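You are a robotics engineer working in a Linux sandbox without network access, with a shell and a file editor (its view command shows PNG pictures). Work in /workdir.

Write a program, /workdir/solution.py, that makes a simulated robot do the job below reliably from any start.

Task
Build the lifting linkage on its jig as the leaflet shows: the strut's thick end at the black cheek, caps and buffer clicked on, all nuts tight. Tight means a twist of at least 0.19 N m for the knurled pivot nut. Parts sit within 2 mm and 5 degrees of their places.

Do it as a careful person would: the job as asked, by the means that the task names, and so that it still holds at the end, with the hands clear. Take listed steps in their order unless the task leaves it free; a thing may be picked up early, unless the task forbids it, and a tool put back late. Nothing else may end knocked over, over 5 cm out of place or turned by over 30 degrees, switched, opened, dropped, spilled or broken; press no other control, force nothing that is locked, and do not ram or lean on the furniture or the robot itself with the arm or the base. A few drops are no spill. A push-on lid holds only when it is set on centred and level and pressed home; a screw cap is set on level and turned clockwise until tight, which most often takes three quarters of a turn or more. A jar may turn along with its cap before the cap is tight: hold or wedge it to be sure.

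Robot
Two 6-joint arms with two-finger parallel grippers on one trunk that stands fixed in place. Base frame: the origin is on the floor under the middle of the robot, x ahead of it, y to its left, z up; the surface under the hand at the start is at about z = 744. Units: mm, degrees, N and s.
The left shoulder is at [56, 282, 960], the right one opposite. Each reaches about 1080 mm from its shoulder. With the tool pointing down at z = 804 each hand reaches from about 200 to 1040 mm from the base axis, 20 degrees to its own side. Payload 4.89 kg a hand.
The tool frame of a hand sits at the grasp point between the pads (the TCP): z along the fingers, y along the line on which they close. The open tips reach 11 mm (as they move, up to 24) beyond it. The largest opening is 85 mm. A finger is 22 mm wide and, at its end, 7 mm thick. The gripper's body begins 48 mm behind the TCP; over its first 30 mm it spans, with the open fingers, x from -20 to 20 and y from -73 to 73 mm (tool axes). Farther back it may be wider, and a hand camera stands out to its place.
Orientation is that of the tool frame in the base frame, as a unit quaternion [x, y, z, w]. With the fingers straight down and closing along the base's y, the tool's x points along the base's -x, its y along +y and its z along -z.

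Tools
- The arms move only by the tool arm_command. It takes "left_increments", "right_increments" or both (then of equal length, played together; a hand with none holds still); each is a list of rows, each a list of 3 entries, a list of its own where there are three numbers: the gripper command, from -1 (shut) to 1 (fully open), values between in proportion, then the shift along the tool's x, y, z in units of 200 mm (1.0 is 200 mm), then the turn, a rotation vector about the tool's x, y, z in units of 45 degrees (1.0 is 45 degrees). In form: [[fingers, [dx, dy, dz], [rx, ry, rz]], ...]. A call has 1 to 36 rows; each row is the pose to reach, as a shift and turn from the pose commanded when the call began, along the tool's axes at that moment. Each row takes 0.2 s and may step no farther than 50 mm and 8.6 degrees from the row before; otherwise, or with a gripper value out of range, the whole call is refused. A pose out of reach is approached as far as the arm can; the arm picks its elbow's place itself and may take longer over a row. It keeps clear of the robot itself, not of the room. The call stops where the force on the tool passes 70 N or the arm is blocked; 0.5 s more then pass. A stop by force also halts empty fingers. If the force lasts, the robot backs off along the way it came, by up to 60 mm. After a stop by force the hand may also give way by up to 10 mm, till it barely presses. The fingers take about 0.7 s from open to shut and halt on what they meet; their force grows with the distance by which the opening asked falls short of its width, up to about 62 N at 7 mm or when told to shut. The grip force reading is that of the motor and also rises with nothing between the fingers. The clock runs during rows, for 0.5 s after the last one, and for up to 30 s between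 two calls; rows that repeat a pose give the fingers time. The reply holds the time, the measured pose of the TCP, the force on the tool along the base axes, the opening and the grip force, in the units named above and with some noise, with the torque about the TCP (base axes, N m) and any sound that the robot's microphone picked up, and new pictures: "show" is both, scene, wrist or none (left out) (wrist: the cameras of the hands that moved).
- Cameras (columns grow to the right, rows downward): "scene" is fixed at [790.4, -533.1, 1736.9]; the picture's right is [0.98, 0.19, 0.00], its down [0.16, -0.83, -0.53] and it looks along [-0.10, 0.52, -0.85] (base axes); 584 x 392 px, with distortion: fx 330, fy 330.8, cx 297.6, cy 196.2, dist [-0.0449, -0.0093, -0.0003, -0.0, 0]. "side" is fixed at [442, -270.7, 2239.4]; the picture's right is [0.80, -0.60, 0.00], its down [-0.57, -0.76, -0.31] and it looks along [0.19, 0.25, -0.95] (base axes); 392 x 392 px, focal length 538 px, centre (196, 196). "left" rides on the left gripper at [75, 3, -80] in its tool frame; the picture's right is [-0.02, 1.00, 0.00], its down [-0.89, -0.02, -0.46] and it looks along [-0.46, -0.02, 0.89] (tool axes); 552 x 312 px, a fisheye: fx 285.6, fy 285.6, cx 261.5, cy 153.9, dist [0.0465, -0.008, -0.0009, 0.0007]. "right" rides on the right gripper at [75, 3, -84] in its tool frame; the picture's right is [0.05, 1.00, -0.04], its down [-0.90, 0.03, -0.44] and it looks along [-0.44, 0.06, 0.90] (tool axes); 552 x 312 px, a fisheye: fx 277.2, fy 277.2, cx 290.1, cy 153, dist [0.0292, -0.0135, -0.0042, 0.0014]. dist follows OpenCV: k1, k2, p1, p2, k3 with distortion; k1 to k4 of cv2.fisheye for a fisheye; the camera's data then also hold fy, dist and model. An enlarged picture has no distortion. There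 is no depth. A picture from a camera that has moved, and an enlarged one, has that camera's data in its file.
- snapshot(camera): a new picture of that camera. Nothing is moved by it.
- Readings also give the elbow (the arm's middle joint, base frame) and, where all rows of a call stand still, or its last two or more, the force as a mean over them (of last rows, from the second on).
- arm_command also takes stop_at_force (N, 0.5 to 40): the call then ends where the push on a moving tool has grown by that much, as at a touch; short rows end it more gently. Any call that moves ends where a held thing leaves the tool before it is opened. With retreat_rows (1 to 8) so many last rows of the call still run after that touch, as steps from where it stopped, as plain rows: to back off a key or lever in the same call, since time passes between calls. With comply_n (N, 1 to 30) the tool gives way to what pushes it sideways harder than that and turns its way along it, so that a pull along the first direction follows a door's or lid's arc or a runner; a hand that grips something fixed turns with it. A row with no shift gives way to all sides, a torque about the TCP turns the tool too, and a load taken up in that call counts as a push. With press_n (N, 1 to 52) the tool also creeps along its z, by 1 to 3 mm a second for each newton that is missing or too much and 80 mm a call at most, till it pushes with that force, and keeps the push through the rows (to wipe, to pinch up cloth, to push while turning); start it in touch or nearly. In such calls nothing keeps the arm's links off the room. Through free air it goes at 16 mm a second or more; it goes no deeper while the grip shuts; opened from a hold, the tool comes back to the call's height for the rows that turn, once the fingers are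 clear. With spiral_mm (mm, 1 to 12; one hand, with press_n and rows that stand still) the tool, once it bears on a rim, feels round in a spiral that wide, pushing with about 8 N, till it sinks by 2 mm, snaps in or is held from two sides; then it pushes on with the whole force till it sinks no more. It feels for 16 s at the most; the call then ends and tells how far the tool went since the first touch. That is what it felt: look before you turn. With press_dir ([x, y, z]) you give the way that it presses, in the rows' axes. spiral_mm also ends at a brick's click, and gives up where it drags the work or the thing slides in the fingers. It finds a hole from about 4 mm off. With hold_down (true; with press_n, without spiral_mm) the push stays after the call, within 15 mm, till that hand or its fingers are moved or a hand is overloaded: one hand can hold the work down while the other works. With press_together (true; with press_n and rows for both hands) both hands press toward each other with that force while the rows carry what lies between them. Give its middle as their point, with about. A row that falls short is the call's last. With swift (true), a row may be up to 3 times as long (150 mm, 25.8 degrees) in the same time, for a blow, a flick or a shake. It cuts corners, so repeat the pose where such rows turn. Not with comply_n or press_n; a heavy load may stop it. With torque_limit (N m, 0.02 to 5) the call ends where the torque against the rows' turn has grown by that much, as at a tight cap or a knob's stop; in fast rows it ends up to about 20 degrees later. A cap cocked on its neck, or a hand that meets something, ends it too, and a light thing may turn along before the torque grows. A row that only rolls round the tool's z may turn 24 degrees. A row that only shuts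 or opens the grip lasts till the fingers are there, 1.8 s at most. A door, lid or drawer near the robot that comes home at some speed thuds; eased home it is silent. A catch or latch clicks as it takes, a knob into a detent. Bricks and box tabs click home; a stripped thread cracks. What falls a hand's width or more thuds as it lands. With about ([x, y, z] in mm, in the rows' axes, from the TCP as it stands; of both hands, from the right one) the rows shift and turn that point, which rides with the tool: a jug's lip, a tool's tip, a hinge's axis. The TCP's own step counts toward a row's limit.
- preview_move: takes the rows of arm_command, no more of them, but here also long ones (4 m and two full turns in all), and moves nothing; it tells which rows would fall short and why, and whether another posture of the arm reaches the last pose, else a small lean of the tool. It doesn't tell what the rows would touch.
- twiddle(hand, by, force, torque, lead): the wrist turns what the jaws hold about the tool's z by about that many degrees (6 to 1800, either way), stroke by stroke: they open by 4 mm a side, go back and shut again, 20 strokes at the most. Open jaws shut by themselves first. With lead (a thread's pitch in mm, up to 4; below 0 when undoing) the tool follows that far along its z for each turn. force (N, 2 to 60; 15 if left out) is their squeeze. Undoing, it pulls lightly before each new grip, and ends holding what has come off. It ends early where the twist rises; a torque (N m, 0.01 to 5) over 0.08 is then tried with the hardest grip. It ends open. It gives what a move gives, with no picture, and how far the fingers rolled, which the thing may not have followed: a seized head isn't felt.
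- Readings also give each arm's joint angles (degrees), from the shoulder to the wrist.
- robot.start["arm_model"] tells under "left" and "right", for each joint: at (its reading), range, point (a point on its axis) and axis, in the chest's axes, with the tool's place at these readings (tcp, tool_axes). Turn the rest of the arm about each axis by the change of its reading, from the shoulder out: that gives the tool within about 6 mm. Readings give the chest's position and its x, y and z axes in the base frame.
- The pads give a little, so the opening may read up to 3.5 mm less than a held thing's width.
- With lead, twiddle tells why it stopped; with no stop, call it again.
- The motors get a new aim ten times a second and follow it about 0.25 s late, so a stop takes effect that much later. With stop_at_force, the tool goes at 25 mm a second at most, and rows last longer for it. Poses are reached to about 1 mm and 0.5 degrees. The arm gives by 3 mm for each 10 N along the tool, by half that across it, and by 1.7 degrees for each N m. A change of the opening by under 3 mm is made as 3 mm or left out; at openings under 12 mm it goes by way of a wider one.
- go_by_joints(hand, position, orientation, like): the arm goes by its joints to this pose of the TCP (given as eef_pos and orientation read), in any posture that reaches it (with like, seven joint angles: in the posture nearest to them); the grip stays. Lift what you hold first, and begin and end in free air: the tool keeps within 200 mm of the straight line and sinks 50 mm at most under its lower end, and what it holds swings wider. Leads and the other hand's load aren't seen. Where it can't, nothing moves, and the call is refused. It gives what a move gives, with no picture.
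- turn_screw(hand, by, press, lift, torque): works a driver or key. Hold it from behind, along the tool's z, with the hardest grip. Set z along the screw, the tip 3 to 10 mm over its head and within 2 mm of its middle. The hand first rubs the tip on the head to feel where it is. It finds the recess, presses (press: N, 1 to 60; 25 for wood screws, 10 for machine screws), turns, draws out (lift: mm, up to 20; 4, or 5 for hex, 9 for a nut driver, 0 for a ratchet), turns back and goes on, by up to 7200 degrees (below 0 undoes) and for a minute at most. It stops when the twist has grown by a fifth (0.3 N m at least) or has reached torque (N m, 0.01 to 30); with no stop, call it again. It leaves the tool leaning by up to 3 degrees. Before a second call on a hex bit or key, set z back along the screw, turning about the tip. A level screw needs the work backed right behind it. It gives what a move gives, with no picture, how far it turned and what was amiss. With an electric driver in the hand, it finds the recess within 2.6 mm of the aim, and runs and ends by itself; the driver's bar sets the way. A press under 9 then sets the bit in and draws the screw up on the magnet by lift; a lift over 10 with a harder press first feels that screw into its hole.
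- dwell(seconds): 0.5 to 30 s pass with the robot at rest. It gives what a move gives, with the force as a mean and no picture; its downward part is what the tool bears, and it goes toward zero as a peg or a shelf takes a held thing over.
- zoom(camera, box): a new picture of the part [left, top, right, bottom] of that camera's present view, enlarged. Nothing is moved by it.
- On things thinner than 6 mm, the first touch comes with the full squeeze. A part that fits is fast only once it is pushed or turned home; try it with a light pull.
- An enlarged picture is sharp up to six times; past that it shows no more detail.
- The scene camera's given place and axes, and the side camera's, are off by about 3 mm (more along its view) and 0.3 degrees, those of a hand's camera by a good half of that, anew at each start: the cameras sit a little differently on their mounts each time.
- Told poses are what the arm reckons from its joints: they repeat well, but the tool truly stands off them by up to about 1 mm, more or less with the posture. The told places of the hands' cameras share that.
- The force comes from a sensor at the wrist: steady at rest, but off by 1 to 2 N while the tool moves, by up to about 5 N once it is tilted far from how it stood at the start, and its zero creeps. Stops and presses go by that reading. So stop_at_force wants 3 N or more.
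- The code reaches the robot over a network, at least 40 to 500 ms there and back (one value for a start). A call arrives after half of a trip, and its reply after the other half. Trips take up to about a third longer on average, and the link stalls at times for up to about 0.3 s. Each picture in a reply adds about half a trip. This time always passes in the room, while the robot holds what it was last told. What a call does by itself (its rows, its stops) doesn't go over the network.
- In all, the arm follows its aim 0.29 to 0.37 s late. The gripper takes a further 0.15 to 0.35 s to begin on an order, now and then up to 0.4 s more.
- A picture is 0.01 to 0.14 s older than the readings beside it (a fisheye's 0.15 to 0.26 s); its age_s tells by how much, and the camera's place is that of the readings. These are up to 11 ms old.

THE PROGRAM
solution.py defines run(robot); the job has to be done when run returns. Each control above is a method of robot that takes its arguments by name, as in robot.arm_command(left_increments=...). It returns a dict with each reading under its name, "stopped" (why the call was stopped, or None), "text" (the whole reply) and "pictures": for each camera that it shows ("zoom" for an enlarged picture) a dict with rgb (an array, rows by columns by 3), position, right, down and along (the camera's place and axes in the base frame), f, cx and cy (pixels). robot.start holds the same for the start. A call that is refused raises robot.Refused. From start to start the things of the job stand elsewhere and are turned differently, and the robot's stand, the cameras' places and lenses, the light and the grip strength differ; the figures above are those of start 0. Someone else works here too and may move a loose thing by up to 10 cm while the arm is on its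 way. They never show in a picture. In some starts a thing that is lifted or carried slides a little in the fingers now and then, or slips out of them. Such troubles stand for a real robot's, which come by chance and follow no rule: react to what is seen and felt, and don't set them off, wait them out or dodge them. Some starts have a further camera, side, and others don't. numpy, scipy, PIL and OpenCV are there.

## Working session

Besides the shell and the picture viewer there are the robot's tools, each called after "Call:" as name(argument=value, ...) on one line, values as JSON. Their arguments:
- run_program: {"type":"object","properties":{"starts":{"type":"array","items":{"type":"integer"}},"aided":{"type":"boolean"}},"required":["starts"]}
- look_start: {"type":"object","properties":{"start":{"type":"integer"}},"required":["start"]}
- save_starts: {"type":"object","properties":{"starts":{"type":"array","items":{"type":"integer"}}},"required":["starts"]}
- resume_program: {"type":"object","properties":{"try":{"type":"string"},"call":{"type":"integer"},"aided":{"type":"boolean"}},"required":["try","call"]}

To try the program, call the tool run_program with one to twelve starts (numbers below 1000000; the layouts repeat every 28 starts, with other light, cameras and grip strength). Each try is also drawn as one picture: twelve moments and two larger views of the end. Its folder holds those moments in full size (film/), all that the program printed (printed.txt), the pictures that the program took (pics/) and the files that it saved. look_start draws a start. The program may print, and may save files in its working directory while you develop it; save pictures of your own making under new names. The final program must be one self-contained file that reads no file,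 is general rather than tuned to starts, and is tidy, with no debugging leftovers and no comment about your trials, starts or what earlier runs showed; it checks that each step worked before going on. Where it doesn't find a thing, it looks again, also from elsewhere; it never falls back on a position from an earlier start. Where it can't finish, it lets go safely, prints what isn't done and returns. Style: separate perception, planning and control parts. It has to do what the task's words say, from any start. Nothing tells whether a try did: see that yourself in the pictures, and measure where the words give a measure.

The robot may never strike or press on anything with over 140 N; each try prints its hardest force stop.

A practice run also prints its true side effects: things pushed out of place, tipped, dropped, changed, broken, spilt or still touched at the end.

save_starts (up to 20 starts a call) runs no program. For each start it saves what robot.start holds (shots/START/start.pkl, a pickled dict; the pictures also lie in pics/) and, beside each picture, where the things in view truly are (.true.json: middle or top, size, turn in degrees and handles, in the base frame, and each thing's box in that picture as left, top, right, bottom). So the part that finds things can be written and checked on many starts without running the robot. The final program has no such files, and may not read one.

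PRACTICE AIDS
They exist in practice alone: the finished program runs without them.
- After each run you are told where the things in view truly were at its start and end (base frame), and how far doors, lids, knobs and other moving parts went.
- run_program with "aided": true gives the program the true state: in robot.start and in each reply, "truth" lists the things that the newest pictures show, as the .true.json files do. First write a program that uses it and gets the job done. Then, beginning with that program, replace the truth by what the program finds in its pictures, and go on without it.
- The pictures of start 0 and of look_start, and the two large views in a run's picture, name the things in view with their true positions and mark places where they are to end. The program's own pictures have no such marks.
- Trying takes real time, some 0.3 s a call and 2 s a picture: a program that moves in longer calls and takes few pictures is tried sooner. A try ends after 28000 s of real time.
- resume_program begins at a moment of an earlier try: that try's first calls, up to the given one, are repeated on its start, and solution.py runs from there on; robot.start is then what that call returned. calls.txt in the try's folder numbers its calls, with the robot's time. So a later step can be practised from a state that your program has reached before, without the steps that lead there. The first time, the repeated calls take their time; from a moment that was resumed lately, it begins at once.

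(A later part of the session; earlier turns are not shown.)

Call:
run_program(starts=[2,8,10,12,13,18,19])

```text
start 2: the program ran to its end; ended at 1389 s after 633 calls; force stops 0; side effects: none; picture: runs/021_start2/film.png
truly, at the start (base frame, mm): pinned column cheek middle [700.0, 305.0, 772.0], turned -76.0 degrees; outer column cheek middle [715.0, -375.0, 759.0], turned 48.0 degrees; flanged bush middle [467.0, 59.0, 756.0], turned 70.0 degrees; flanged bush middle [538.0, -384.0, 756.0], turned -7.0 degrees; pinned head cheek middle [777.0, -263.0, 772.0], turned -114.0 degrees; outer head cheek middle [781.0, 429.0, 759.0], turned -25.0 degrees; flanged bush middle [621.0, -483.0, 756.0], turned 147.0 degrees; flanged bush middle [617.0, -343.0, 756.0], turned 34.0 degrees; gas strut middle [494.0, -136.0, 764.0], turned -91.0 degrees; linkage bar middle [534.0, 204.0, 755.0], turned -95.0 degrees; linkage bar middle [584.0, 147.0, 755.0], turned -93.0 degrees; eye cap middle [583.0, 393.0, 748.0], turned 114.0 degrees; knurled pivot nut middle [541.0, -275.0, 750.0], turned 109.0 degrees; knurled pivot nut middle [669.0, 461.0, 750.0], turned -25.0 degrees; eye cap middle [592.0, -233.0, 748.0], turned -110.0 degrees; knurled pivot nut middle [498.0, -465.0, 750.0], turned 133.0 degrees
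truly, at the end (base frame, mm): pinned column cheek middle [728.0, 157.0, 782.0], turned -93.0 degrees; outer column cheek middle [728.0, 157.0, 791.0], turned 87.0 degrees; flanged bush middle [770.0, 155.0, 774.0], turned 67.0 degrees; flanged bush middle [756.0, -125.0, 774.0], turned -25.0 degrees; pinned head cheek middle [714.0, -123.0, 782.0], turned -93.0 degrees; outer head cheek middle [714.0, -122.0, 791.0], turned -93.0 degrees; flanged bush middle [672.0, -121.0, 774.0], turned 144.0 degrees; flanged bush middle [686.0, 160.0, 774.0], turned 32.0 degrees; gas strut middle [720.0, 17.0, 773.0], turned -88.0 degrees; linkage bar middle [679.0, 19.0, 776.0], turned -93.0 degrees; linkage bar middle [763.0, 15.0, 776.0], turned -93.0 degrees; eye cap middle [717.0, 140.0, 782.0], turned 22.0 degrees; knurled pivot nut middle [686.0, 159.0, 801.0], turned 96.0 degrees; knurled pivot nut middle [769.0, 155.0, 801.0], turned -38.0 degrees; eye cap middle [725.0, -105.0, 782.0], turned -142.0 degrees; knurled pivot nut middle [672.0, -121.0, 801.0], turned 119.0 degrees

start 8: the program ran to its end; ended at 1331 s after 691 calls; force stops 0; side effects: none; picture: runs/021_start8/film.png
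truly, at the start (base frame, mm): pinned column cheek middle [830.0, 144.0, 759.0], turned -74.0 degrees; outer column cheek middle [758.0, -541.0, 748.0], turned -135.0 degrees; flanged bush middle [629.0, -526.0, 744.0], turned -21.0 degrees; flanged bush middle [693.0, -375.0, 744.0], turned -112.0 degrees; pinned head cheek middle [907.0, -383.0, 759.0], turned 50.0 degrees; outer head cheek middle [864.0, 225.0, 748.0], turned -10.0 degrees; flanged bush middle [657.0, -136.0, 744.0], turned 167.0 degrees; flanged bush middle [611.0, -400.0, 744.0], turned 76.0 degrees; gas strut middle [599.0, -222.0, 748.0], turned -32.0 degrees; linkage bar middle [590.0, 53.0, 742.0], turned -102.0 degrees; linkage bar middle [675.0, 72.0, 742.0], turned -95.0 degrees; eye cap middle [517.0, -471.0, 736.0], turned 44.0 degrees; knurled pivot nut middle [638.0, 293.0, 737.0], turned -146.0 degrees; knurled pivot nut middle [807.0, 358.0, 737.0], turned -60.0 degrees; eye cap middle [746.0, -377.0, 736.0], turned 19.0 degrees; knurled pivot nut middle [591.0, -327.0, 737.0], turned -111.0 degrees
truly, at the end (base frame, mm): pinned column cheek middle [811.0, -14.0, 769.0], turned -103.0 degrees; outer column cheek middle [811.0, -14.0, 779.0], turned -103.0 degrees; flanged bush middle [707.0, -277.0, 762.0], turned -20.0 degrees; flanged bush middle [770.0, -4.0, 762.0], turned -171.0 degrees; pinned head cheek middle [748.0, -287.0, 769.0], turned -103.0 degrees; outer head cheek middle [748.0, -287.0, 779.0], turned -103.0 degrees; flanged bush middle [852.0, -23.0, 762.0], turned 169.0 degrees; flanged bush middle [789.0, -296.0, 762.0], turned 47.0 degrees; gas strut middle [779.0, -150.0, 760.0], turned -98.0 degrees; linkage bar middle [739.0, -140.0, 763.0], turned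 -103.0 degrees; linkage bar middle [821.0, -160.0, 763.0], turned -103.0 degrees; eye cap middle [762.0, -271.0, 769.0], turned 0.0 degrees; knurled pivot nut middle [770.0, -4.0, 789.0], turned -153.0 degrees; knurled pivot nut middle [707.0, -277.0, 789.0], turned -109.0 degrees; eye cap middle [797.0, -29.0, 769.0], turned -129.0 degrees; knurled pivot nut middle [852.0, -23.0, 789.0], turned -118.0 degrees

start 10: the program ran to its end; ended at 1413 s after 645 calls; force stops 1, the hardest at 85 N; side effects: none; picture: runs/021_start10/film.png
truly, at the start (base frame, mm): pinned column cheek middle [907.0, -43.0, 776.0], turned 105.0 degrees; outer column cheek middle [971.0, -199.0, 763.0], turned -124.0 degrees; flanged bush middle [580.0, -65.0, 760.0], turned -161.0 degrees; flanged bush middle [665.0, 91.0, 760.0], turned -104.0 degrees; pinned head cheek middle [761.0, 468.0, 776.0], turned 70.0 degrees; outer head cheek middle [778.0, 609.0, 763.0], turned 131.0 degrees; flanged bush middle [668.0, -228.0, 760.0], turned 16.0 degrees; flanged bush middle [619.0, 155.0, 760.0], turned 178.0 degrees; gas strut middle [624.0, 5.0, 762.0], turned -156.0 degrees; linkage bar middle [544.0, 300.0, 759.0], turned -79.0 degrees; linkage bar middle [641.0, 360.0, 759.0], turned -98.0 degrees; eye cap middle [745.0, -45.0, 752.0], turned 38.0 degrees; knurled pivot nut middle [553.0, 642.0, 754.0], turned -88.0 degrees; knurled pivot nut middle [610.0, 618.0, 754.0], turned 177.0 degrees; eye cap middle [809.0, -10.0, 752.0], turned -178.0 degrees; knurled pivot nut middle [788.0, -119.0, 754.0], turned -76.0 degrees
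truly, at the end (base frame, mm): pinned column cheek middle [771.0, 344.0, 786.0], turned -80.0 degrees; outer column cheek middle [771.0, 345.0, 795.0], turned -81.0 degrees; flanged bush middle [861.0, 76.0, 778.0], turned -166.0 degrees; flanged bush middle [730.0, 337.0, 778.0], turned -109.0 degrees; pinned head cheek middle [820.0, 69.0, 786.0], turned -80.0 degrees; outer head cheek middle [819.0, 69.0, 795.0], turned 100.0 degrees; flanged bush middle [778.0, 62.0, 778.0], turned 52.0 degrees; flanged bush middle [812.0, 352.0, 778.0], turned 172.0 degrees; gas strut middle [795.0, 207.0, 777.0], turned -75.0 degrees; linkage bar middle [754.0, 199.0, 780.0], turned -80.0 degrees; linkage bar middle [837.0, 214.0, 780.0], turned 100.0 degrees; eye cap middle [764.0, 325.0, 786.0], turned -56.0 degrees; knurled pivot nut middle [730.0, 337.0, 805.0], turned 175.0 degrees; knurled pivot nut middle [813.0, 352.0, 805.0], turned -178.0 degrees; eye cap middle [826.0, 88.0, 786.0], turned -123.0 degrees; knurled pivot nut middle [861.0, 76.0, 805.0], turned -71.0 degrees

start 12: the program ran to its end; ended at 1221 s after 638 calls; force stops 0; side effects: none; picture: runs/021_start12/film.png
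truly, at the start (base frame, mm): pinned column cheek middle [752.0, 194.0, 767.0], turned -117.0 degrees; outer column cheek middle [771.0, 279.0, 755.0], turned 173.0 degrees; flanged bush middle [549.0, -161.0, 751.0], turned -13.0 degrees; flanged bush middle [514.0, -315.0, 751.0], turned 31.0 degrees; pinned head cheek middle [698.0, -366.0, 767.0], turned -89.0 degrees; outer head cheek middle [635.0, -503.0, 755.0], turned -3.0 degrees; flanged bush middle [883.0, -261.0, 751.0], turned -90.0 degrees; flanged bush middle [510.0, -226.0, 751.0], turned -66.0 degrees; gas strut middle [439.0, -223.0, 753.0], turned -87.0 degrees; linkage bar middle [543.0, 103.0, 750.0], turned -100.0 degrees; linkage bar middle [631.0, 165.0, 750.0], turned -104.0 degrees; eye cap middle [566.0, 342.0, 743.0], turned 110.0 degrees; knurled pivot nut middle [601.0, 384.0, 745.0], turned 132.0 degrees; knurled pivot nut middle [631.0, -297.0, 745.0], turned -65.0 degrees; eye cap middle [559.0, -317.0, 743.0], turned 175.0 degrees; knurled pivot nut middle [421.0, -406.0, 745.0], turned -177.0 degrees
truly, at the end (base frame, mm): pinned column cheek middle [741.0, 50.0, 777.0], turned -100.0 degrees; outer column cheek middle [741.0, 50.0, 786.0], turned 80.0 degrees; flanged bush middle [782.0, 43.0, 769.0], turned -23.0 degrees; flanged bush middle [653.0, -219.0, 769.0], turned 36.0 degrees; pinned head cheek middle [694.0, -226.0, 777.0], turned -100.0 degrees; outer head cheek middle [694.0, -225.0, 786.0], turned -100.0 degrees; flanged bush middle [735.0, -233.0, 769.0], turned -115.0 degrees; flanged bush middle [700.0, 57.0, 769.0], turned -91.0 degrees; gas strut middle [718.0, -88.0, 768.0], turned -95.0 degrees; linkage bar middle [677.0, -81.0, 771.0], turned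 -100.0 degrees; linkage bar middle [759.0, -95.0, 771.0], turned -100.0 degrees; eye cap middle [728.0, 34.0, 777.0], turned 11.0 degrees; knurled pivot nut middle [783.0, 43.0, 796.0], turned 133.0 degrees; knurled pivot nut middle [653.0, -219.0, 796.0], turned -142.0 degrees; eye cap middle [707.0, -210.0, 777.0], turned 150.0 degrees; knurled pivot nut middle [735.0, -233.0, 796.0], turned -178.0 degrees

start 13: the program ran to its end; ended at 753 s after 447 calls; force stops 0; side effects: none; picture: runs/021_start13/film.png
truly, at the start (base frame, mm): pinned column cheek middle [830.0, 66.0, 766.0], turned 57.0 degrees; outer column cheek middle [888.0, 184.0, 754.0], turned 70.0 degrees; flanged bush middle [635.0, -202.0, 750.0], turned 83.0 degrees; flanged bush middle [638.0, -155.0, 750.0], turned 6.0 degrees; pinned head cheek middle [681.0, -486.0, 766.0], turned 83.0 degrees; outer head cheek middle [712.0, -600.0, 754.0], turned -139.0 degrees; flanged bush middle [557.0, -226.0, 750.0], turned -11.0 degrees; flanged bush middle [561.0, -535.0, 750.0], turned 38.0 degrees; gas strut middle [473.0, -251.0, 747.0], turned 75.0 degrees; linkage bar middle [592.0, 40.0, 749.0], turned -91.0 degrees; linkage bar middle [661.0, 31.0, 749.0], turned -96.0 degrees; eye cap middle [652.0, -664.0, 742.0], turned 126.0 degrees; knurled pivot nut middle [651.0, 270.0, 744.0], turned 171.0 degrees; knurled pivot nut middle [779.0, 259.0, 744.0], turned -111.0 degrees; eye cap middle [501.0, -483.0, 742.0], turned 29.0 degrees; knurled pivot nut middle [457.0, -616.0, 744.0], turned -111.0 degrees
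truly, at the end (base frame, mm): pinned column cheek middle [779.0, -69.0, 776.0], turned -103.0 degrees; outer column cheek middle [779.0, -69.0, 785.0], turned 77.0 degrees; flanged bush middle [737.0, -60.0, 768.0], turned 72.0 degrees; flanged bush middle [819.0, -78.0, 768.0], turned -51.0 degrees; pinned head cheek middle [718.0, -342.0, 776.0], turned -102.0 degrees; outer head cheek middle [718.0, -342.0, 785.0], turned -103.0 degrees; flanged bush middle [759.0, -351.0, 768.0], turned -39.0 degrees; flanged bush middle [677.0, -333.0, 768.0], turned 42.0 degrees; gas strut middle [749.0, -205.0, 767.0], turned -98.0 degrees; linkage bar middle [708.0, -196.0, 770.0], turned -102.0 degrees; linkage bar middle [790.0, -214.0, 770.0], turned -102.0 degrees; knurled pivot nut middle [651.0, 270.0, 744.0], turned 171.0 degrees; knurled pivot nut middle [779.0, 259.0, 744.0], turned -111.0 degrees; eye cap middle [765.0, -84.0, 776.0], turned -88.0 degrees; knurled pivot nut middle [457.0, -616.0, 744.0], turned -111.0 degrees; knurled pivot nut middle [820.0, -78.0, 795.0], turned -169.0 degrees
Stopped: the nut does not get tight. Not done: knurled pivot nut on the rear column pin, knurled pivot nut on the front column pin, knurled pivot nut on the rear head pin, knurled pivot nut on the front head pin.

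start 18: the program ran to its end; ended at 995 s after 459 calls; force stops 0; side effects: none; picture: runs/021_start18/film.png
truly, at the start (base frame, mm): pinned column cheek middle [794.0, -501.0, 772.0], turned -18.0 degrees; outer column cheek middle [865.0, 141.0, 760.0], turned -116.0 degrees; flanged bush middle [588.0, -169.0, 757.0], turned -119.0 degrees; flanged bush middle [596.0, -117.0, 757.0], turned 131.0 degrees; pinned head cheek middle [899.0, 42.0, 772.0], turned -65.0 degrees; outer head cheek middle [776.0, -598.0, 760.0], turned -83.0 degrees; flanged bush middle [691.0, -473.0, 757.0], turned 123.0 degrees; flanged bush middle [620.0, -554.0, 757.0], turned 2.0 degrees; gas strut middle [624.0, -357.0, 764.0], turned -103.0 degrees; linkage bar middle [653.0, -23.0, 755.0], turned -94.0 degrees; linkage bar middle [726.0, -221.0, 755.0], turned 88.0 degrees; eye cap middle [704.0, -632.0, 749.0], turned 145.0 degrees; knurled pivot nut middle [697.0, 310.0, 750.0], turned -120.0 degrees; knurled pivot nut middle [683.0, -535.0, 750.0], turned -176.0 degrees; eye cap middle [709.0, 184.0, 749.0], turned -169.0 degrees; knurled pivot nut middle [714.0, -416.0, 750.0], turned 49.0 degrees
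truly, at the end (base frame, mm): pinned column cheek middle [874.0, -88.0, 782.0], turned -100.0 degrees; outer column cheek middle [875.0, -88.0, 792.0], turned -100.0 degrees; flanged bush middle [833.0, -80.0, 775.0], turned -144.0 degrees; flanged bush middle [916.0, -95.0, 775.0], turned 137.0 degrees; pinned head cheek middle [828.0, -364.0, 782.0], turned -100.0 degrees; outer head cheek middle [828.0, -364.0, 792.0], turned -100.0 degrees; flanged bush middle [869.0, -371.0, 775.0], turned 84.0 degrees; flanged bush middle [786.0, -357.0, 775.0], turned 8.0 degrees; gas strut middle [851.0, -225.0, 773.0], turned -95.0 degrees; linkage bar middle [810.0, -218.0, 776.0], turned -100.0 degrees; linkage bar middle [893.0, -233.0, 776.0], turned 80.0 degrees; eye cap middle [840.0, -348.0, 782.0], turned 105.0 degrees; knurled pivot nut middle [697.0, 310.0, 750.0], turned -120.0 degrees; knurled pivot nut middle [683.0, -535.0, 750.0], turned -176.0 degrees; eye cap middle [861.0, -104.0, 782.0], turned 106.0 degrees; knurled pivot nut middle [916.0, -95.0, 802.0], turned 49.0 degrees
Stopped: the nut does not get tight. Not done: knurled pivot nut on the rear column pin, knurled pivot nut on the front column pin, knurled pivot nut on the rear head pin, knurled pivot nut on the front head pin.

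start 19: the program ran to its end; ended at 1212 s after 615 calls; force stops 0; side effects: none; picture: runs/021_start19/film.png
truly, at the start (base frame, mm): pinned column cheek middle [718.0, -370.0, 769.0], turned 96.0 degrees; outer column cheek middle [806.0, 280.0, 758.0], turned -42.0 degrees; flanged bush middle [610.0, -191.0, 754.0], turned 111.0 degrees; flanged bush middle [543.0, -407.0, 754.0], turned 165.0 degrees; pinned head cheek middle [819.0, 168.0, 769.0], turned 92.0 degrees; outer head cheek middle [780.0, -484.0, 758.0], turned 53.0 degrees; flanged bush middle [664.0, -569.0, 754.0], turned 71.0 degrees; flanged bush middle [543.0, -353.0, 754.0], turned -118.0 degrees; gas strut middle [483.0, -262.0, 761.0], turned -95.0 degrees; linkage bar middle [529.0, 144.0, 752.0], turned -99.0 degrees; linkage bar middle [611.0, 80.0, 752.0], turned -89.0 degrees; eye cap middle [574.0, 329.0, 746.0], turned -112.0 degrees; knurled pivot nut middle [516.0, 331.0, 747.0], turned 161.0 degrees; knurled pivot nut middle [543.0, -202.0, 747.0], turned 82.0 degrees; eye cap middle [469.0, -470.0, 746.0], turned -68.0 degrees; knurled pivot nut middle [642.0, -306.0, 747.0], turned -29.0 degrees
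truly, at the end (base frame, mm): pinned column cheek middle [741.0, 63.0, 779.0], turned -93.0 degrees; outer column cheek middle [741.0, 63.0, 788.0], turned -94.0 degrees; flanged bush middle [783.0, 60.0, 772.0], turned 108.0 degrees; flanged bush middle [768.0, -220.0, 772.0], turned 147.0 degrees; pinned head cheek middle [726.0, -217.0, 779.0], turned -93.0 degrees; outer head cheek middle [726.0, -217.0, 788.0], turned 87.0 degrees; flanged bush middle [684.0, -214.0, 772.0], turned 68.0 degrees; flanged bush middle [700.0, 65.0, 772.0], turned -106.0 degrees; gas strut middle [734.0, -77.0, 770.0], turned -89.0 degrees; linkage bar middle [692.0, -74.0, 773.0], turned -93.0 degrees; linkage bar middle [776.0, -79.0, 773.0], turned 87.0 degrees; eye cap middle [730.0, 45.0, 779.0], turned 139.0 degrees; knurled pivot nut middle [783.0, 60.0, 798.0], turned 146.0 degrees; knurled pivot nut middle [699.0, 65.0, 798.0], turned 72.0 degrees; eye cap middle [737.0, -200.0, 779.0], turned -86.0 degrees; knurled pivot nut middle [768.0, -220.0, 798.0], turned -89.0 degrees
```

```bash
cd /workdir && python3 tools/sum.py 021 && for s in 13 18; do echo == $s; awk '/^SEAT 14/{f=1} f' runs/021_start$s/log.txt | cut -c1-260 | head -50; done
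```

```text
021_start2 7:slid F98 0.85>0.47 [ 0.62 -1.03 -0.96] [ 0.01 -0.39 -0. ]; 10:pushed [-0.23 -0.46]; 11:pushed [-0.23 -0.36]; 13:pushed [-0.46 -0.46]; 14:pushed [0.01]; END real 2753 cpu 72 mem 515
021_start8 1:stop(gas,1); 10:pushed [ 1.98 -0.42]; 10:pushed [-0.32 -0.42]; 11:slid F164 0.81>0.64 [-0. 0.04 0. ] [ 0.02 -0.19 -0.04]; 11:pushed [ 1.78 -0.22]; 11:pushed [-0.52 -0.52]; 13:stop(outer,15); END real 2768 cpu 87 mem 514
021_start10 0:cost19; 2:pushed [-0.02 -0.12]; 4:cost13; 10:pushed [ 1.48 -0.22]; 11:pushed [ 2.08 -0.12]; 11:pushed [-0.32 -0.42]; 12:stop(outer,20); END real 2580 cpu 76 mem 502
021_start12 1:moved; 1:IF15 0.77 n1135 t0 z-0.6; 5:pushed [0.43]; 10:pushed [-0.37 -0.47]; 11:pushed [-0.37 -0.67]; END real 2380 cpu 82 mem 513
021_start13 0:cost12; 11:pushed [-0.67 -0.37]; 14:T'the nut does not get tight',); END real 1096 cpu 65 mem 514
021_start18 2:slid F33 0.75>0.61 [1.85 0.38 1.18] [-0.01 0.33 -0.36]; 2:slid F35 0.78>0.59 [2.46 0.01 0.55] [ 0.02 1.48 -0.1 ]; 10:pushed [-0.19 -0.3 ]; 11:slid F150 0.74>0.56 [-0.01 0.04 0. ] [ 0.02 -0.3 -0.09]; 11:pushed [ 1.8 -0.3]; 11:pushed [-0.5 -0.5]; 13:slid F172 0.91>0.83 [-0.14 0.04 0.43] [-0.05 -0.16 -0. ]; 14:T'the nut does not get tight',); END real 1638 cpu 64 mem 503
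021_start19 1:cost13; 5:pushed [0.58]; 10:pushed [-0.32 -0.43]; 11:pushed [-0.32 -0.43]; END real 2306 cpu 70 mem 512
== 13
SEAT 14 knurled pivot nut on the rear column pin call 385 cpu 62 {'snapshot': 1, 'arm_command': 494, 'zoom': 113} t= 600.7
TROUBLE Trouble ('there is no way to its seat',)
 LEG right knurled pivot nut last cost 2.4 w 28 [ 579. -402.  737.] [ 0. -0. 15.] -> [819.8 -78.  788.8] [-0.  0.  2.]
  #386 arm r rows 8  t 604.6 r2 p [578.7, -401.8, 827.4] F [0.0, -0.6, 0.2] M [0.05, -0.03, 0.01] o 35.3 0.2 
   F184 locate sup 0.61 n 77 [-0.81 -0.29  0.03] [ 0. -0. -0.]
   F185 locate sup 0.53 n 95 [-0.14 -0.08  0.25] [-0.  0. -0.]
  #388 arm r rows 5  t 606.5 r1 p [579.2, -402.9, 785.4] F [-0.4, 0.3, 0.1] M [-0.05, -0.07, 0.01] o 35.3 0.1 
   F186 locate sup 0.63 n 154 [-0.06 -0.02  0.05] [ 0. -0. -0.]
   F187 locate sup 0.66 n 77 [-0.18 -0.07  0.25] [ 0. -0. -0.]
  #390 arm r rows 6 {'stop_at_force': 6.0} t 608.6 r1 p [578.7, -402.8, 763.1] F [-0.3, 0.1, 0.3] M [-0.02, -0.04, 0.01] o 35.3 0.0 
  #391 arm r rows 2  t 610.2 r1 p [578.6, -402.8, 763.3] F [-0.9, 0.1, 0.5] M [-0.02, -0.07, 0.0] o 27.7 85.7 
   F188 check_hold sup 0.66 n 77 [0.06 0.17 0.  ] [ 0.02  0.05 -0.  ]
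   F189 check_hold sup 0.68 n 77 [-2.35  0.33  3.15] [-0.02 -2.73  0.  ]
  #393 arm r rows 5  t 612.1 r1 p [578.5, -402.4, 787.8] F [-0.2, -0.1, -1.0] M [0.0, -0.04, 0.01] o 27.7 86.1 
   F190 check_hold sup 0.64 n 77 [ 0.01  0.02 -0.  ] [ 0.03 -0.1  -0.  ]
   F191 check_hold sup 0.64 n 77 [-1.79  0.12  2.32] [ 0.01 -2.41 -0.  ]
  #395 arm r rows 19  t 616.9 r4 p [652.8, -56.8, 795.6] F [-0.6, -0.6, -1.1] M [0.1, -0.09, -0.02] o 27.7 85.5 
  #396 arm r rows 19  t 621.4 r4 p [819.3, -78.6, 844.9] F [-0.2, 0.0, -0.9] M [-0.02, -0.04, 0.01] o 27.7 86.2 
   F192 check_hold sup 0.66 n 77 [-0.    0.01  0.  ] [ 0.02  0.04 -0.  ]
   F193 check_hold sup 0.68 n 77 [-1.7   0.13  2.21] [-0.02 -1.74 -0.  ]
   F194 locate_jig sup 0.64 n 216 [ 0.69 -0.05 -0.  ] [-0.    0.    0.13]
  #399 arm r rows 3  t 623.1 r1 p [820.3, -78.7, 833.0] F [-0.7, -0.1, -0.7] M [0.02, -0.1, 0.01] o 27.7 85.1 
  #400 arm r rows 3  t 624.4 r1 p [820.3, -77.8, 833.6] F [-0.2, -0.1, -0.8] M [0.01, -0.04, 0.0] o 27.7 85.7 
   gap 18.39
  #401 arm r rows 3 {'stop_at_force': 8.0} t 625.6 r4 p [819.7, -78.1, 823.4] F [-2.6, -1.5, 2.5] M [0.01, 0.04, 0.0] o 27.7 85.8 
   gap 8.19
   gap 8.19
   gap 8.19
   gap 8.19
  #402 arm r rows 6 {'swift': 1.0} t 627.5 r10 p [820.0, -78.2, 821.9] F [-0.1, -3.2, -0.1] M [-0.06, 0.07, 0.02] o 28.1 16.5 
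  #403 arm r rows 9 {'swift': 1.0} t 630.4 r6 p [820.2, -77.4, 822.4] F [0.0, -0.1, 0.3] M [-0.01, -0.02, 0.0] o 34.3 0.0 
   stroke 7.8 85.5 -90.5 0.02 -0.00
  #404 arm r rows 9 {'swift': 1.0} t 633.3 r15 p [819.8, -77.9, 821.4] F [-0.2, -2.7, -0.4] M [-0.01, -0.1, 0.02] o 27.7 15.0 
  #405 arm r rows 9 {'swift': 1.0} t 636.2 r5 p [820.4, -76.8, 822.5] F [-0.3, -0.4, -0.5] M [0.06, -0.06, 0.0] o 35.3 0.1 
   stroke 7.1 85.5 -90.5 0.02 0.00
  #406 arm r rows 3  t 637.5 r1 p [820.2, -77.8, 821.3] F [-0.6, -0.4, -0.1] M [0.04, -0.1, 0.0] o 35.3 0.0 
  #407 arm r rows 9 {'swift': 1.0} t 641.2 r20 p [819.5, -78.2, 820.7] F [-0.2, 0.4, -1.7] M [0.02, -0.05, -0.01] o 27.7 22.1 
  #408 arm r rows 9 {'swift': 1.0} t 645.0 r4 p [819.7, -78.2, 821.2] F [-0.6, -0.1, -0.2] M [0.02, -0.09, -0.02] o 34.6 0.2 
   stroke 6.3 85.5 -90.5 -0.01 -0.02
  #409 arm r rows 9 {'swift': 1.0} t 647.8 r13 p [819.4, -77.9, 820.6] F [-0.2, 0.4, 0.3] M [0.01, -0.05, 0.02] o 27.7 22.5 
  #410 arm r rows 9 {'swift': 1.0} t 650.8 r4 p [820.3, -78.1, 822.0] F [-0.1, -0.2, 0.3] M [0.02, -0.02, -0.01] o 34.6 0.0 
   stroke 5.6 85.5 -90.5 0.02 -0.01
  #411 arm r rows 3  t 652.1 r1 p [819.5, -77.4, 819.8] F [-0.7, -0.1, 0.0] M [0.0, -0.12, 0.0] o 34.6 0.0 
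  #412 arm r rows 9 {'swift': 1.0} t 655.1 r15 p [819.1, -79.0, 819.5] F [-0.8, -2.2, 0.1] M [-0.07, -0.18, 0.01] o 28.1 11.9 
  #413 arm r rows 9 {'swift': 1.0} t 658.0 r5 p [820.0, -77.7, 819.9] F [-0.8, 0.5, 0.1] M [-0.09, -0.13, -0.03] o 35.3 0.1 
   stroke 4.9 85.5 -90.5 0.01 -0.03
  #414 arm r rows 9 {'swift': 1.0} t 661.0 r14 p [819.3, -78.6, 819.5] F [2.2, -1.9, -0.6] M [-0.03, -0.14, 0.03] o 28.1 21.2 
  #415 arm r rows 9 {'swift': 1.0} t 663.9 r6 p [819.2, -77.9, 820.3] F [-0.4, -0.2, -0.1] M [0.03, -0.07, -0.02] o 34.6 0.1 
   stroke 4.1 85.5 -90.5 0.03 -0.02
  #416 arm r rows 3  t 665.2 r1 p [820.4, -78.0, 818.3] F [-0.1, -0.1, 0.0] M [-0.01, -0.01, -0.01] o 34.6 0.1 
== 18
SEAT 14 knurled pivot nut on the rear column pin call 385 cpu 62 {'snapshot': 2, 'arm_command': 686, 'zoom': 138} t= 750.0
TROUBLE Trouble ('there is no way to its seat',)
 LEG right knurled pivot nut last cost 5.8 w 28 [ 713. -415.  744.] [ 2. -8. 15.] -> [915.1 -95.1 794.8] [ 3. -8. 20.]
  #386 arm r rows 9  t 754.6 r2 p [711.4, -415.7, 836.8] F [-0.3, -0.6, -0.4] M [0.08, -0.04, 0.04] o 35.1 0.1 
   F178 locate sup 0.64 n 77 [-0.82 -0.29  0.03] [-0.  0. -0.]
   F179 locate sup 0.58 n 95 [-0.04 -0.01  0.05] [-0.  0. -0.]
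  #388 arm r rows 5  t 757.2 r1 p [711.4, -415.4, 794.4] F [0.4, -0.9, 0.0] M [0.11, 0.07, 0.03] o 35.1 0.0 
   F180 locate sup 0.64 n 154 [ 0.11  0.02 -0.42] [-0.  0. -0.]
   F181 locate sup 0.66 n 80 [-0.1  -0.06  0.  ] [-0.  0. -0.]
  #390 arm r rows 6 {'stop_at_force': 6.0} t 760.0 r1 p [710.1, -416.3, 771.2] F [-0.1, -1.3, 0.0] M [0.18, 0.01, 0.03] o 35.1 0.1 
  #391 arm r rows 2  t 762.0 r1 p [711.2, -416.6, 771.2] F [-0.1, -0.9, 0.7] M [0.1, 0.0, 0.04] o 27.5 72.8 
   F182 check_hold sup 0.68 n 80 [ 0.33 -0.02  0.  ] [ 0.01  0.29 -0.  ]
   F183 check_hold sup 0.70 n 80 [-2.46  0.16  3.49] [-0.01 -1.52  0.  ]
  #393 arm r rows 5  t 764.5 r2 p [710.7, -416.6, 796.2] F [-0.4, -0.7, -1.1] M [0.1, -0.05, 0.01] o 27.5 73.1 
   F184 check_hold sup 0.67 n 80 [ 0.02 -0.    0.  ] [ 0.    0.12 -0.  ]
   F185 check_hold sup 0.67 n 80 [ 0.08 -0.01 -0.08] [0.   0.62 0.  ]
  #395 arm r rows 36  t 773.4 r7 p [915.5, -97.0, 852.6] F [-0.1, -0.8, -0.7] M [0.08, 0.03, 0.01] o 27.5 72.9 
   F186 check_hold sup 0.67 n 80 [ 0.02 -0.02  0.  ] [ 0.03  0.15 -0.  ]
   F187 check_hold sup 0.67 n 80 [-0.11 -0.02  0.15] [ 0.05  0.4  -0.  ]
   F188 locate_jig sup 0.53 n 375 [ 0.26 -0.36 -0.  ] [-0.    0.   -0.04]
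  #398 arm r rows 3  t 776.1 r1 p [914.7, -95.6, 839.9] F [0.0, -0.8, 0.1] M [0.1, 0.03, 0.03] o 27.5 72.5 
  #399 arm r rows 3  t 777.8 r1 p [914.5, -96.4, 840.0] F [0.1, -0.9, -0.1] M [0.11, 0.04, 0.03] o 27.5 72.7 
  #400 arm r rows 3  t 779.3 r1 p [915.7, -96.0, 840.7] F [-0.4, -1.0, -0.7] M [0.12, -0.04, 0.02] o 27.5 73.4 
   gap 18.36
  #401 arm r rows 3 {'stop_at_force': 8.0} t 781.1 r5 p [914.9, -96.5, 836.4] F [-0.9, -1.3, 0.0] M [0.11, 0.03, 0.01] o 27.5 73.2 stopped in row 3 (right hand): the force on the tool changed by as much as was asked; the commanded pose now lies on the row's li
   gap 14.05
   gap 14.05
  #402 arm r rows 8 {'press_n': 15.0, 'press_dir': [0.15, -0.01, 0.99]} t 783.7 r14 p [914.2, -96.9, 830.9] F [-8.3, -4.2, 15.3] M [0.06, 0.18, 0.03] o 27.5 72.5 
  #403 arm r rows 4 {'press_n': 2.0, 'press_dir': [0.15, -0.0, 0.99]} t 785.5 r10 p [914.2, -96.9, 830.9] F [-5.8, -3.3, 0.7] M [0.11, -0.04, 0.03] o 27.5 72.7 
   gap 8.55
   gap 8.55
   gap 8.55
  #404 arm r rows 7 {'swift': 1.0} t 788.4 r13 p [914.9, -95.4, 830.2] F [-0.7, -0.7, 0.2] M [0.03, 0.0, 0.03] o 28.1 18.4 
  #405 arm r rows 13 {'swift': 1.0} t 792.4 r6 p [916.2, -96.4, 831.2] F [-0.6, -1.1, -0.4] M [0.17, -0.08, -0.01] o 34.8 0.1 
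   stroke 8.3 70.0 -70.0 0.03 -0.01
  #406 arm r rows 3  t 794.0 r1 p [916.0, -96.4, 829.6] F [-0.1, -1.2, -0.8] M [0.17, 0.0, 0.0] o 34.8 0.1 
  #407 arm r rows 13 {'swift': 1.0} t 798.0 r18 p [915.1, -95.8, 829.1] F [4.4, -1.8, 0.0] M [0.04, 0.01, 0.04] o 28.1 19.2 
  #408 arm r rows 13 {'swift': 1.0} t 802.4 r8 p [916.4, -97.2, 829.6] F [0.0, -1.3, -0.2] M [0.18, 0.0, 0.0] o 34.8 0.1 
   stroke 7.7 70.0 -70.0 0.04 -0.00
  #409 arm r rows 13 {'swift': 1.0} t 806.6 r21 p [914.8, -95.6, 828.8] F [3.5, -0.9, 0.2] M [0.05, -0.09, 0.03] o 27.5 15.1 
  #410 arm r rows 13 {'swift': 1.0} t 810.6 r6 p [915.8, -96.7, 829.1] F [-0.5, -0.6, -0.7] M [0.09, -0.05, 0.0] o 34.8 0.0 
   stroke 7.1 70.0 -70.0 0.03 -0.00
  #411 arm r rows 13 {'swift': 1.0} t 814.8 r20 p [915.0, -95.7, 828.5] F [3.9, -1.7, -0.1] M [0.07, -0.05, 0.03] o 27.5 19.6 
  #412 arm r rows 13 {'swift': 1.0} t 818.8 r7 p [915.8, -96.7, 829.8] F [-0.2, -0.7, -0.4] M [0.1, -0.01, 0.01] o 34.8 0.1 
   stroke 6.5 70.0 -70.0 0.03 0.01
  #413 arm r rows 3  t 820.4 r1 p [915.7, -96.7, 827.8] F [0.1, -0.9, -0.2] M [0.13, 0.05, 0.0] o 34.8 0.1 
  #414 arm r rows 13 {'swift': 1.0} t 824.4 r19 p [914.9, -95.6, 827.1] F [3.7, -1.4, 0.1] M [0.06, -0.11, 0.01] o 27.5 17.7 
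  #415 arm r rows 13 {'swift': 1.0} t 828.8 r10 p [916.1, -97.2, 828.0] F [-0.1, -0.7, -0.3] M [0.1, 0.0, 0.0] o 34.8 0.1 
   stroke 5.9 70.0 -70.0 0.01 -0.00
  #416 arm r rows 13 {'swift': 1.0} t 832.6 r21 p [914.9, -95.7, 827.3] F [4.1, -2.0, 0.1] M [0.08, -0.09, 0.03] o 28.1 19.0 
```

```bash
cd /workdir && for s in 13 18; do echo == $s; awk '/^SEAT 14/{f=1} f' runs/021_start$s/log.txt | cut -c1-200 | sed 's/{.swift.: 1.0}//' | tail -n +51; done
```

```text
== 13
  #417 arm r rows 9  t 669.0 r18 p [820.1, -78.0, 817.7] F [0.0, 0.5, -0.3] M [-0.04, -0.02, -0.03] o 27.7 21.8 
  #418 arm r rows 9  t 672.7 r5 p [819.9, -77.6, 818.4] F [-0.1, -0.2, 0.2] M [0.0, -0.02, 0.0] o 34.6 0.1 
   stroke 3.4 85.5 -90.5 -0.03 -0.00
  #419 arm r rows 9  t 675.6 r12 p [820.0, -78.1, 817.9] F [-1.2, -3.0, -0.2] M [-0.04, 0.13, 0.02] o 27.1 23.1 
  #420 arm r rows 9  t 678.4 r5 p [820.2, -77.5, 818.6] F [-0.2, -0.1, -0.1] M [-0.01, -0.03, -0.01] o 34.6 0.0 
   stroke 2.7 85.5 -90.5 0.02 -0.01
  #421 arm r rows 3  t 679.7 r1 p [820.1, -77.6, 817.5] F [-0.5, -0.2, -0.2] M [0.0, -0.08, -0.01] o 34.6 0.0 
  #422 arm r rows 9  t 682.6 r13 p [819.9, -78.1, 816.7] F [-0.2, -3.0, -0.2] M [-0.03, -0.01, 0.02] o 27.7 12.5 
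  #423 arm r rows 9  t 685.3 r4 p [820.5, -77.9, 817.4] F [-0.7, -0.1, -0.1] M [-0.01, -0.1, 0.0] o 34.3 0.1 
   stroke 1.9 85.5 -90.5 0.02 -0.00
  #424 arm r rows 9  t 689.0 r17 p [819.9, -78.0, 816.4] F [-0.3, 0.1, -2.1] M [0.02, -0.06, -0.02] o 28.1 16.7 
  #425 arm r rows 9  t 692.5 r4 p [819.8, -77.3, 817.6] F [-0.4, -0.1, 0.2] M [-0.01, -0.07, -0.03] o 34.0 0.1 
   stroke 1.2 85.5 -90.5 -0.02 -0.03
  #426 arm r rows 3  t 693.8 r1 p [820.9, -77.4, 815.6] F [-0.3, -0.3, 0.6] M [0.03, -0.04, 0.0] o 34.0 0.0 
  #427 arm r rows 9  t 697.7 r18 p [819.9, -77.6, 815.0] F [0.3, -0.1, -0.6] M [0.03, 0.14, -0.02] o 28.1 22.2 
  #428 arm r rows 9  t 700.5 r3 p [820.9, -78.0, 816.6] F [-1.0, -0.3, -0.4] M [0.03, -0.15, 0.01] o 35.3 0.1 
   stroke 0.5 85.5 -90.5 -0.02 0.01
  #429 arm r rows 3  t 702.6 r1 p [819.6, -77.7, 813.9] F [-0.3, -0.3, 0.4] M [0.02, -0.06, 0.01] o 35.3 0.1 
  #430 arm r rows 9  t 706.5 r20 p [819.4, -78.2, 813.4] F [-0.9, -0.2, -2.3] M [0.07, -0.12, -0.03] o 28.1 22.5 
  #431 arm r rows 9  t 710.2 r4 p [819.5, -77.3, 814.3] F [-0.5, -0.5, 0.2] M [0.06, -0.07, 0.0] o 35.3 0.2 
   stroke -0.3 85.5 -90.5 -0.03 0.00
  #432 arm r rows 3  t 711.5 r1 p [820.3, -78.5, 815.3] F [-0.1, -0.3, 0.0] M [0.04, 0.0, -0.02] o 35.3 0.0 
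  #433 arm r rows 9  t 714.4 r13 p [819.9, -78.2, 814.8] F [-0.2, -0.6, -0.3] M [0.05, -0.07, 0.08] o 27.7 21.8 
  #434 arm r rows 9  t 717.1 r4 p [819.6, -77.9, 814.9] F [-0.4, -0.4, 0.2] M [0.05, -0.05, -0.01] o 34.6 0.0 
   stroke -1.0 85.5 -90.5 0.08 -0.01
  #435 arm r rows 9  t 720.0 r17 p [819.7, -78.4, 815.3] F [-0.5, -0.8, 0.0] M [0.09, -0.06, 0.05] o 27.7 13.8 
  #436 arm r rows 9  t 722.8 r6 p [820.4, -77.8, 815.5] F [-0.4, 0.1, 0.4] M [-0.03, -0.09, -0.02] o 35.3 0.1 
   stroke -1.7 85.5 -90.5 0.05 -0.02
  #437 arm r rows 9  t 725.9 r18 p [819.4, -78.2, 815.6] F [-0.7, -0.8, 0.3] M [0.02, -0.11, 0.03] o 27.7 14.8 
  #438 arm r rows 9  t 728.8 r6 p [819.8, -78.0, 815.2] F [-0.5, -0.6, -0.2] M [0.09, -0.08, -0.01] o 35.3 0.2 
   stroke -2.5 85.5 -90.5 0.03 -0.01
  #439 arm r rows 9  t 731.9 r18 p [819.5, -78.3, 815.2] F [-0.4, -0.6, -0.3] M [0.01, -0.07, 0.0] o 27.7 14.3 
  #440 arm r rows 9  t 734.8 r6 p [820.1, -78.2, 815.3] F [-0.2, -0.6, 0.3] M [0.06, -0.06, 0.0] o 35.3 0.1 
   stroke -3.2 85.5 -90.5 -0.00 -0.00
  #441 arm r rows 9  t 737.6 r14 p [819.7, -78.1, 815.6] F [0.1, -0.6, 1.7] M [0.06, -0.05, 0.02] o 27.7 15.5 
  #442 arm r rows 9  t 740.5 r5 p [820.0, -77.7, 815.0] F [-0.2, -0.8, 0.2] M [0.1, -0.04, -0.01] o 34.6 0.0 
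   stroke -3.9 85.5 -90.5 0.02 -0.01
  #443 arm r rows 9  t 743.2 r16 p [819.6, -78.2, 815.4] F [-0.2, -1.0, 0.0] M [0.14, -0.06, 0.04] o 27.7 14.3 
  #444 arm r rows 9  t 746.1 r5 p [820.3, -78.0, 815.5] F [-0.4, -0.3, 0.2] M [0.03, -0.07, -0.01] o 35.3 0.0 
   stroke -4.7 85.5 -90.5 0.04 -0.01
TROUBLE Trouble ('the nut does not get tight',)
  #445 arm r rows 2  t 747.2 r1 p [819.9, -77.5, 815.0] F [0.0, -0.7, 0.0] M [0.1, -0.01, -0.01] o 35.3 0.0 
  #446 arm r rows 5  t 748.8 r1 p [820.0, -77.4, 850.1] F [-0.6, -0.6, 0.0] M [0.08, -0.1, 0.0] o 35.3 0.6 
  #447 arm r rows 18  t 753.3 r2 p [420.3, -559.3, 1091.1] F [-0.3, 0.1, -0.1] M [-0.04, -0.05, -0.02] o 35.3 0.0 
END real 1096 cpu 65 mem 514
== 18
  #417 arm r rows 13  t 837.1 r9 p [915.3, -97.1, 827.3] F [-0.3, -0.9, -0.3] M [0.12, -0.04, 0.01] o 35.1 0.0 
   stroke 5.3 70.0 -70.0 0.03 0.01
  #418 arm r rows 13  t 841.3 r20 p [915.1, -95.8, 827.6] F [3.9, -2.0, -0.3] M [0.03, -0.03, 0.02] o 28.1 18.7 
  #419 arm r rows 13  t 845.7 r10 p [916.5, -97.1, 827.4] F [-0.3, -0.7, -0.7] M [0.1, -0.02, -0.01] o 35.1 0.0 
   stroke 4.8 70.0 -70.0 0.02 -0.01
  #420 arm r rows 3  t 847.3 r1 p [915.5, -96.6, 827.5] F [-0.2, -0.9, -0.9] M [0.13, -0.01, 0.0] o 35.1 0.0 
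  #421 arm r rows 13  t 851.5 r21 p [915.0, -96.2, 826.8] F [5.5, -2.6, -0.1] M [0.06, -0.15, 0.03] o 27.5 18.1 
  #422 arm r rows 13  t 856.3 r10 p [915.7, -96.9, 827.6] F [0.0, -0.9, -0.8] M [0.13, 0.01, -0.01] o 34.8 0.0 
   stroke 4.2 70.0 -70.0 0.03 -0.01
  #423 arm r rows 3  t 857.9 r1 p [914.8, -96.5, 825.2] F [-0.5, -0.6, -0.3] M [0.09, -0.06, 0.01] o 34.8 0.0 
  #424 arm r rows 13  t 862.2 r22 p [914.9, -96.1, 824.7] F [6.4, -2.2, -0.5] M [0.07, -0.24, 0.05] o 27.5 19.2 
  #425 arm r rows 13  t 866.4 r10 p [915.2, -96.7, 825.2] F [-0.4, -1.3, -0.8] M [0.18, -0.03, -0.01] o 34.8 0.1 
   stroke 3.6 70.0 -70.0 0.05 -0.01
  #426 arm r rows 13  t 870.2 r20 p [914.7, -95.5, 824.9] F [4.4, -1.6, -0.4] M [0.06, -0.02, 0.04] o 27.5 18.4 
  #427 arm r rows 13  t 874.5 r10 p [915.2, -96.7, 825.6] F [-0.4, -0.8, -0.7] M [0.11, -0.05, -0.01] o 34.8 0.0 
   stroke 3.0 70.0 -70.0 0.04 -0.01
  #428 arm r rows 13  t 878.3 r21 p [914.9, -95.6, 824.8] F [6.6, -2.1, -0.6] M [0.09, -0.15, 0.05] o 28.1 19.1 
  #429 arm r rows 13  t 882.9 r10 p [915.5, -96.7, 825.4] F [-0.4, -1.0, -0.3] M [0.12, -0.05, -0.01] o 34.8 0.0 
   stroke 2.4 70.0 -70.0 0.05 -0.01
  #430 arm r rows 3  t 884.5 r1 p [915.4, -96.8, 824.4] F [-0.5, -1.0, -0.5] M [0.14, -0.07, 0.0] o 34.8 0.1 
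  #431 arm r rows 13  t 888.5 r20 p [914.7, -95.7, 823.9] F [3.4, -2.0, 0.2] M [0.1, -0.06, 0.04] o 28.1 18.6 
  #432 arm r rows 13  t 892.5 r8 p [915.7, -97.0, 824.4] F [-0.6, -0.9, -0.6] M [0.15, -0.07, 0.0] o 34.8 0.1 
   stroke 1.8 70.0 -70.0 0.04 -0.00
  #433 arm r rows 13  t 896.7 r25 p [915.0, -95.7, 823.6] F [4.1, -1.2, 0.2] M [-0.06, 0.0, 0.03] o 27.5 18.9 
  #434 arm r rows 13  t 901.2 r11 p [915.4, -96.4, 824.1] F [-0.2, -1.0, -0.6] M [0.15, -0.02, 0.01] o 34.8 0.2 
   stroke 1.3 70.0 -70.0 0.03 0.01
  #435 arm r rows 3  t 902.8 r1 p [915.9, -97.2, 823.5] F [-0.4, -1.0, -0.6] M [0.15, -0.05, 0.0] o 34.8 0.0 
  #436 arm r rows 13  t 906.8 r23 p [914.6, -95.5, 822.7] F [4.4, -1.2, -0.5] M [0.07, -0.06, 0.04] o 27.5 19.5 
  #437 arm r rows 13  t 911.2 r10 p [916.1, -97.0, 823.8] F [0.2, -0.8, -0.8] M [0.12, 0.04, 0.02] o 34.8 0.1 
   stroke 0.7 70.0 -70.0 0.04 0.02
  #438 arm r rows 3  t 912.8 r1 p [915.1, -96.8, 822.1] F [-0.5, -0.8, -0.8] M [0.13, -0.06, 0.0] o 34.8 0.0 
  #439 arm r rows 13  t 916.8 r21 p [914.3, -95.3, 821.6] F [6.3, 1.2, -0.1] M [0.09, -0.1, 0.07] o 27.5 17.9 
  #440 arm r rows 13  t 921.2 r11 p [915.3, -96.7, 822.1] F [-0.1, -1.0, -1.0] M [0.17, 0.01, 0.01] o 34.8 0.0 
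   stroke 0.1 70.0 -70.0 0.07 0.01
  #441 arm r rows 13  t 925.2 r23 p [914.3, -95.2, 821.3] F [5.8, 0.7, -0.9] M [0.03, -0.08, 0.04] o 27.5 17.4 
  #442 arm r rows 13  t 929.6 r10 p [915.2, -96.4, 822.2] F [-0.5, -0.8, -0.6] M [0.12, -0.05, 0.01] o 34.8 0.0 
   stroke -0.5 70.0 -70.0 0.04 0.01
  #443 arm r rows 13  t 933.8 r23 p [913.5, -94.3, 822.3] F [1.9, 2.2, -1.1] M [0.13, -0.11, 0.09] o 27.5 18.1 
  #444 arm r rows 13  t 937.8 r8 p [915.2, -96.5, 821.7] F [-0.3, -0.8, -1.1] M [0.12, -0.03, 0.0] o 34.8 0.1 
   stroke -1.1 70.0 -70.0 0.08 -0.00
  #445 arm r rows 13  t 942.0 r23 p [913.8, -94.4, 822.3] F [1.3, 1.8, -0.4] M [0.15, -0.09, 0.11] o 27.5 19.3 
  #446 arm r rows 13  t 946.0 r9 p [915.1, -96.9, 822.0] F [0.0, -1.3, -1.0] M [0.2, 0.02, 0.01] o 34.8 0.1 
   stroke -1.7 70.0 -70.0 0.11 0.01
  #447 arm r rows 13  t 950.0 r21 p [913.6, -94.3, 822.4] F [2.7, 2.0, -0.4] M [0.2, 0.0, 0.08] o 27.5 17.5 
  #448 arm r rows 13  t 954.0 r7 p [915.8, -96.7, 822.0] F [-0.7, -1.3, -0.7] M [0.18, -0.08, -0.01] o 34.8 0.1 
   stroke -2.2 70.0 -70.0 0.07 -0.01
  #449 arm r rows 13  t 958.2 r21 p [914.3, -94.6, 822.3] F [1.6, 1.7, 0.1] M [0.14, -0.17, 0.1] o 27.5 18.1 
  #450 arm r rows 13  t 962.3 r8 p [915.6, -96.8, 821.4] F [-0.5, -0.8, -0.7] M [0.11, -0.06, 0.0] o 34.8 0.0 
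   stroke -2.8 70.0 -70.0 0.10 -0.00
  #451 arm r rows 13  t 966.6 r21 p [914.1, -94.5, 822.4] F [1.6, 2.1, -0.3] M [0.13, -0.09, 0.09] o 27.5 18.0 
  #452 arm r rows 13  t 970.6 r8 p [915.9, -97.2, 822.0] F [-0.6, -0.5, -0.2] M [0.07, -0.08, 0.01] o 34.8 0.1 
   stroke -3.4 70.0 -70.0 0.09 0.01
  #453 arm r rows 13  t 974.8 r20 p [913.9, -94.2, 822.3] F [2.1, 2.9, 0.0] M [0.14, -0.11, 0.1] o 27.5 18.1 
  #454 arm r rows 13  t 978.8 r7 p [915.4, -96.6, 821.5] F [-1.0, -1.0, -0.4] M [0.15, -0.13, 0.01] o 34.8 0.1 
   stroke -4.0 70.0 -70.0 0.09 0.01
  #455 arm r rows 13  t 982.8 r16 p [914.4, -94.9, 822.1] F [2.1, 1.6, 0.0] M [0.03, -0.06, 0.07] o 27.5 18.9 
  #456 arm r rows 13  t 986.8 r7 p [915.4, -96.8, 821.5] F [-0.5, -0.3, -1.0] M [0.05, -0.07, 0.01] o 34.8 0.0 
   stroke -4.6 70.0 -70.0 0.07 0.01
TROUBLE Trouble ('the nut does not get tight',)
  #457 arm r rows 2  t 988.2 r1 p [915.3, -96.7, 822.0] F [-0.3, -0.9, -0.6] M [0.13, -0.04, 0.02] o 34.8 0.1 
  #458 arm r rows 5  t 990.2 r1 p [915.4, -97.0, 857.4] F [-0.8, -1.0, -1.2] M [0.16, -0.1, -0.02] o 34.8 0.1 
  #459 arm r rows 19  t 995.1 r3 p [421.5, -561.2, 1089.5] F [0.1, -0.7, -0.2] M [0.08, 0.02, 0.01] o 34.8 0.0 
END real 1638 cpu 64 mem 503
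```

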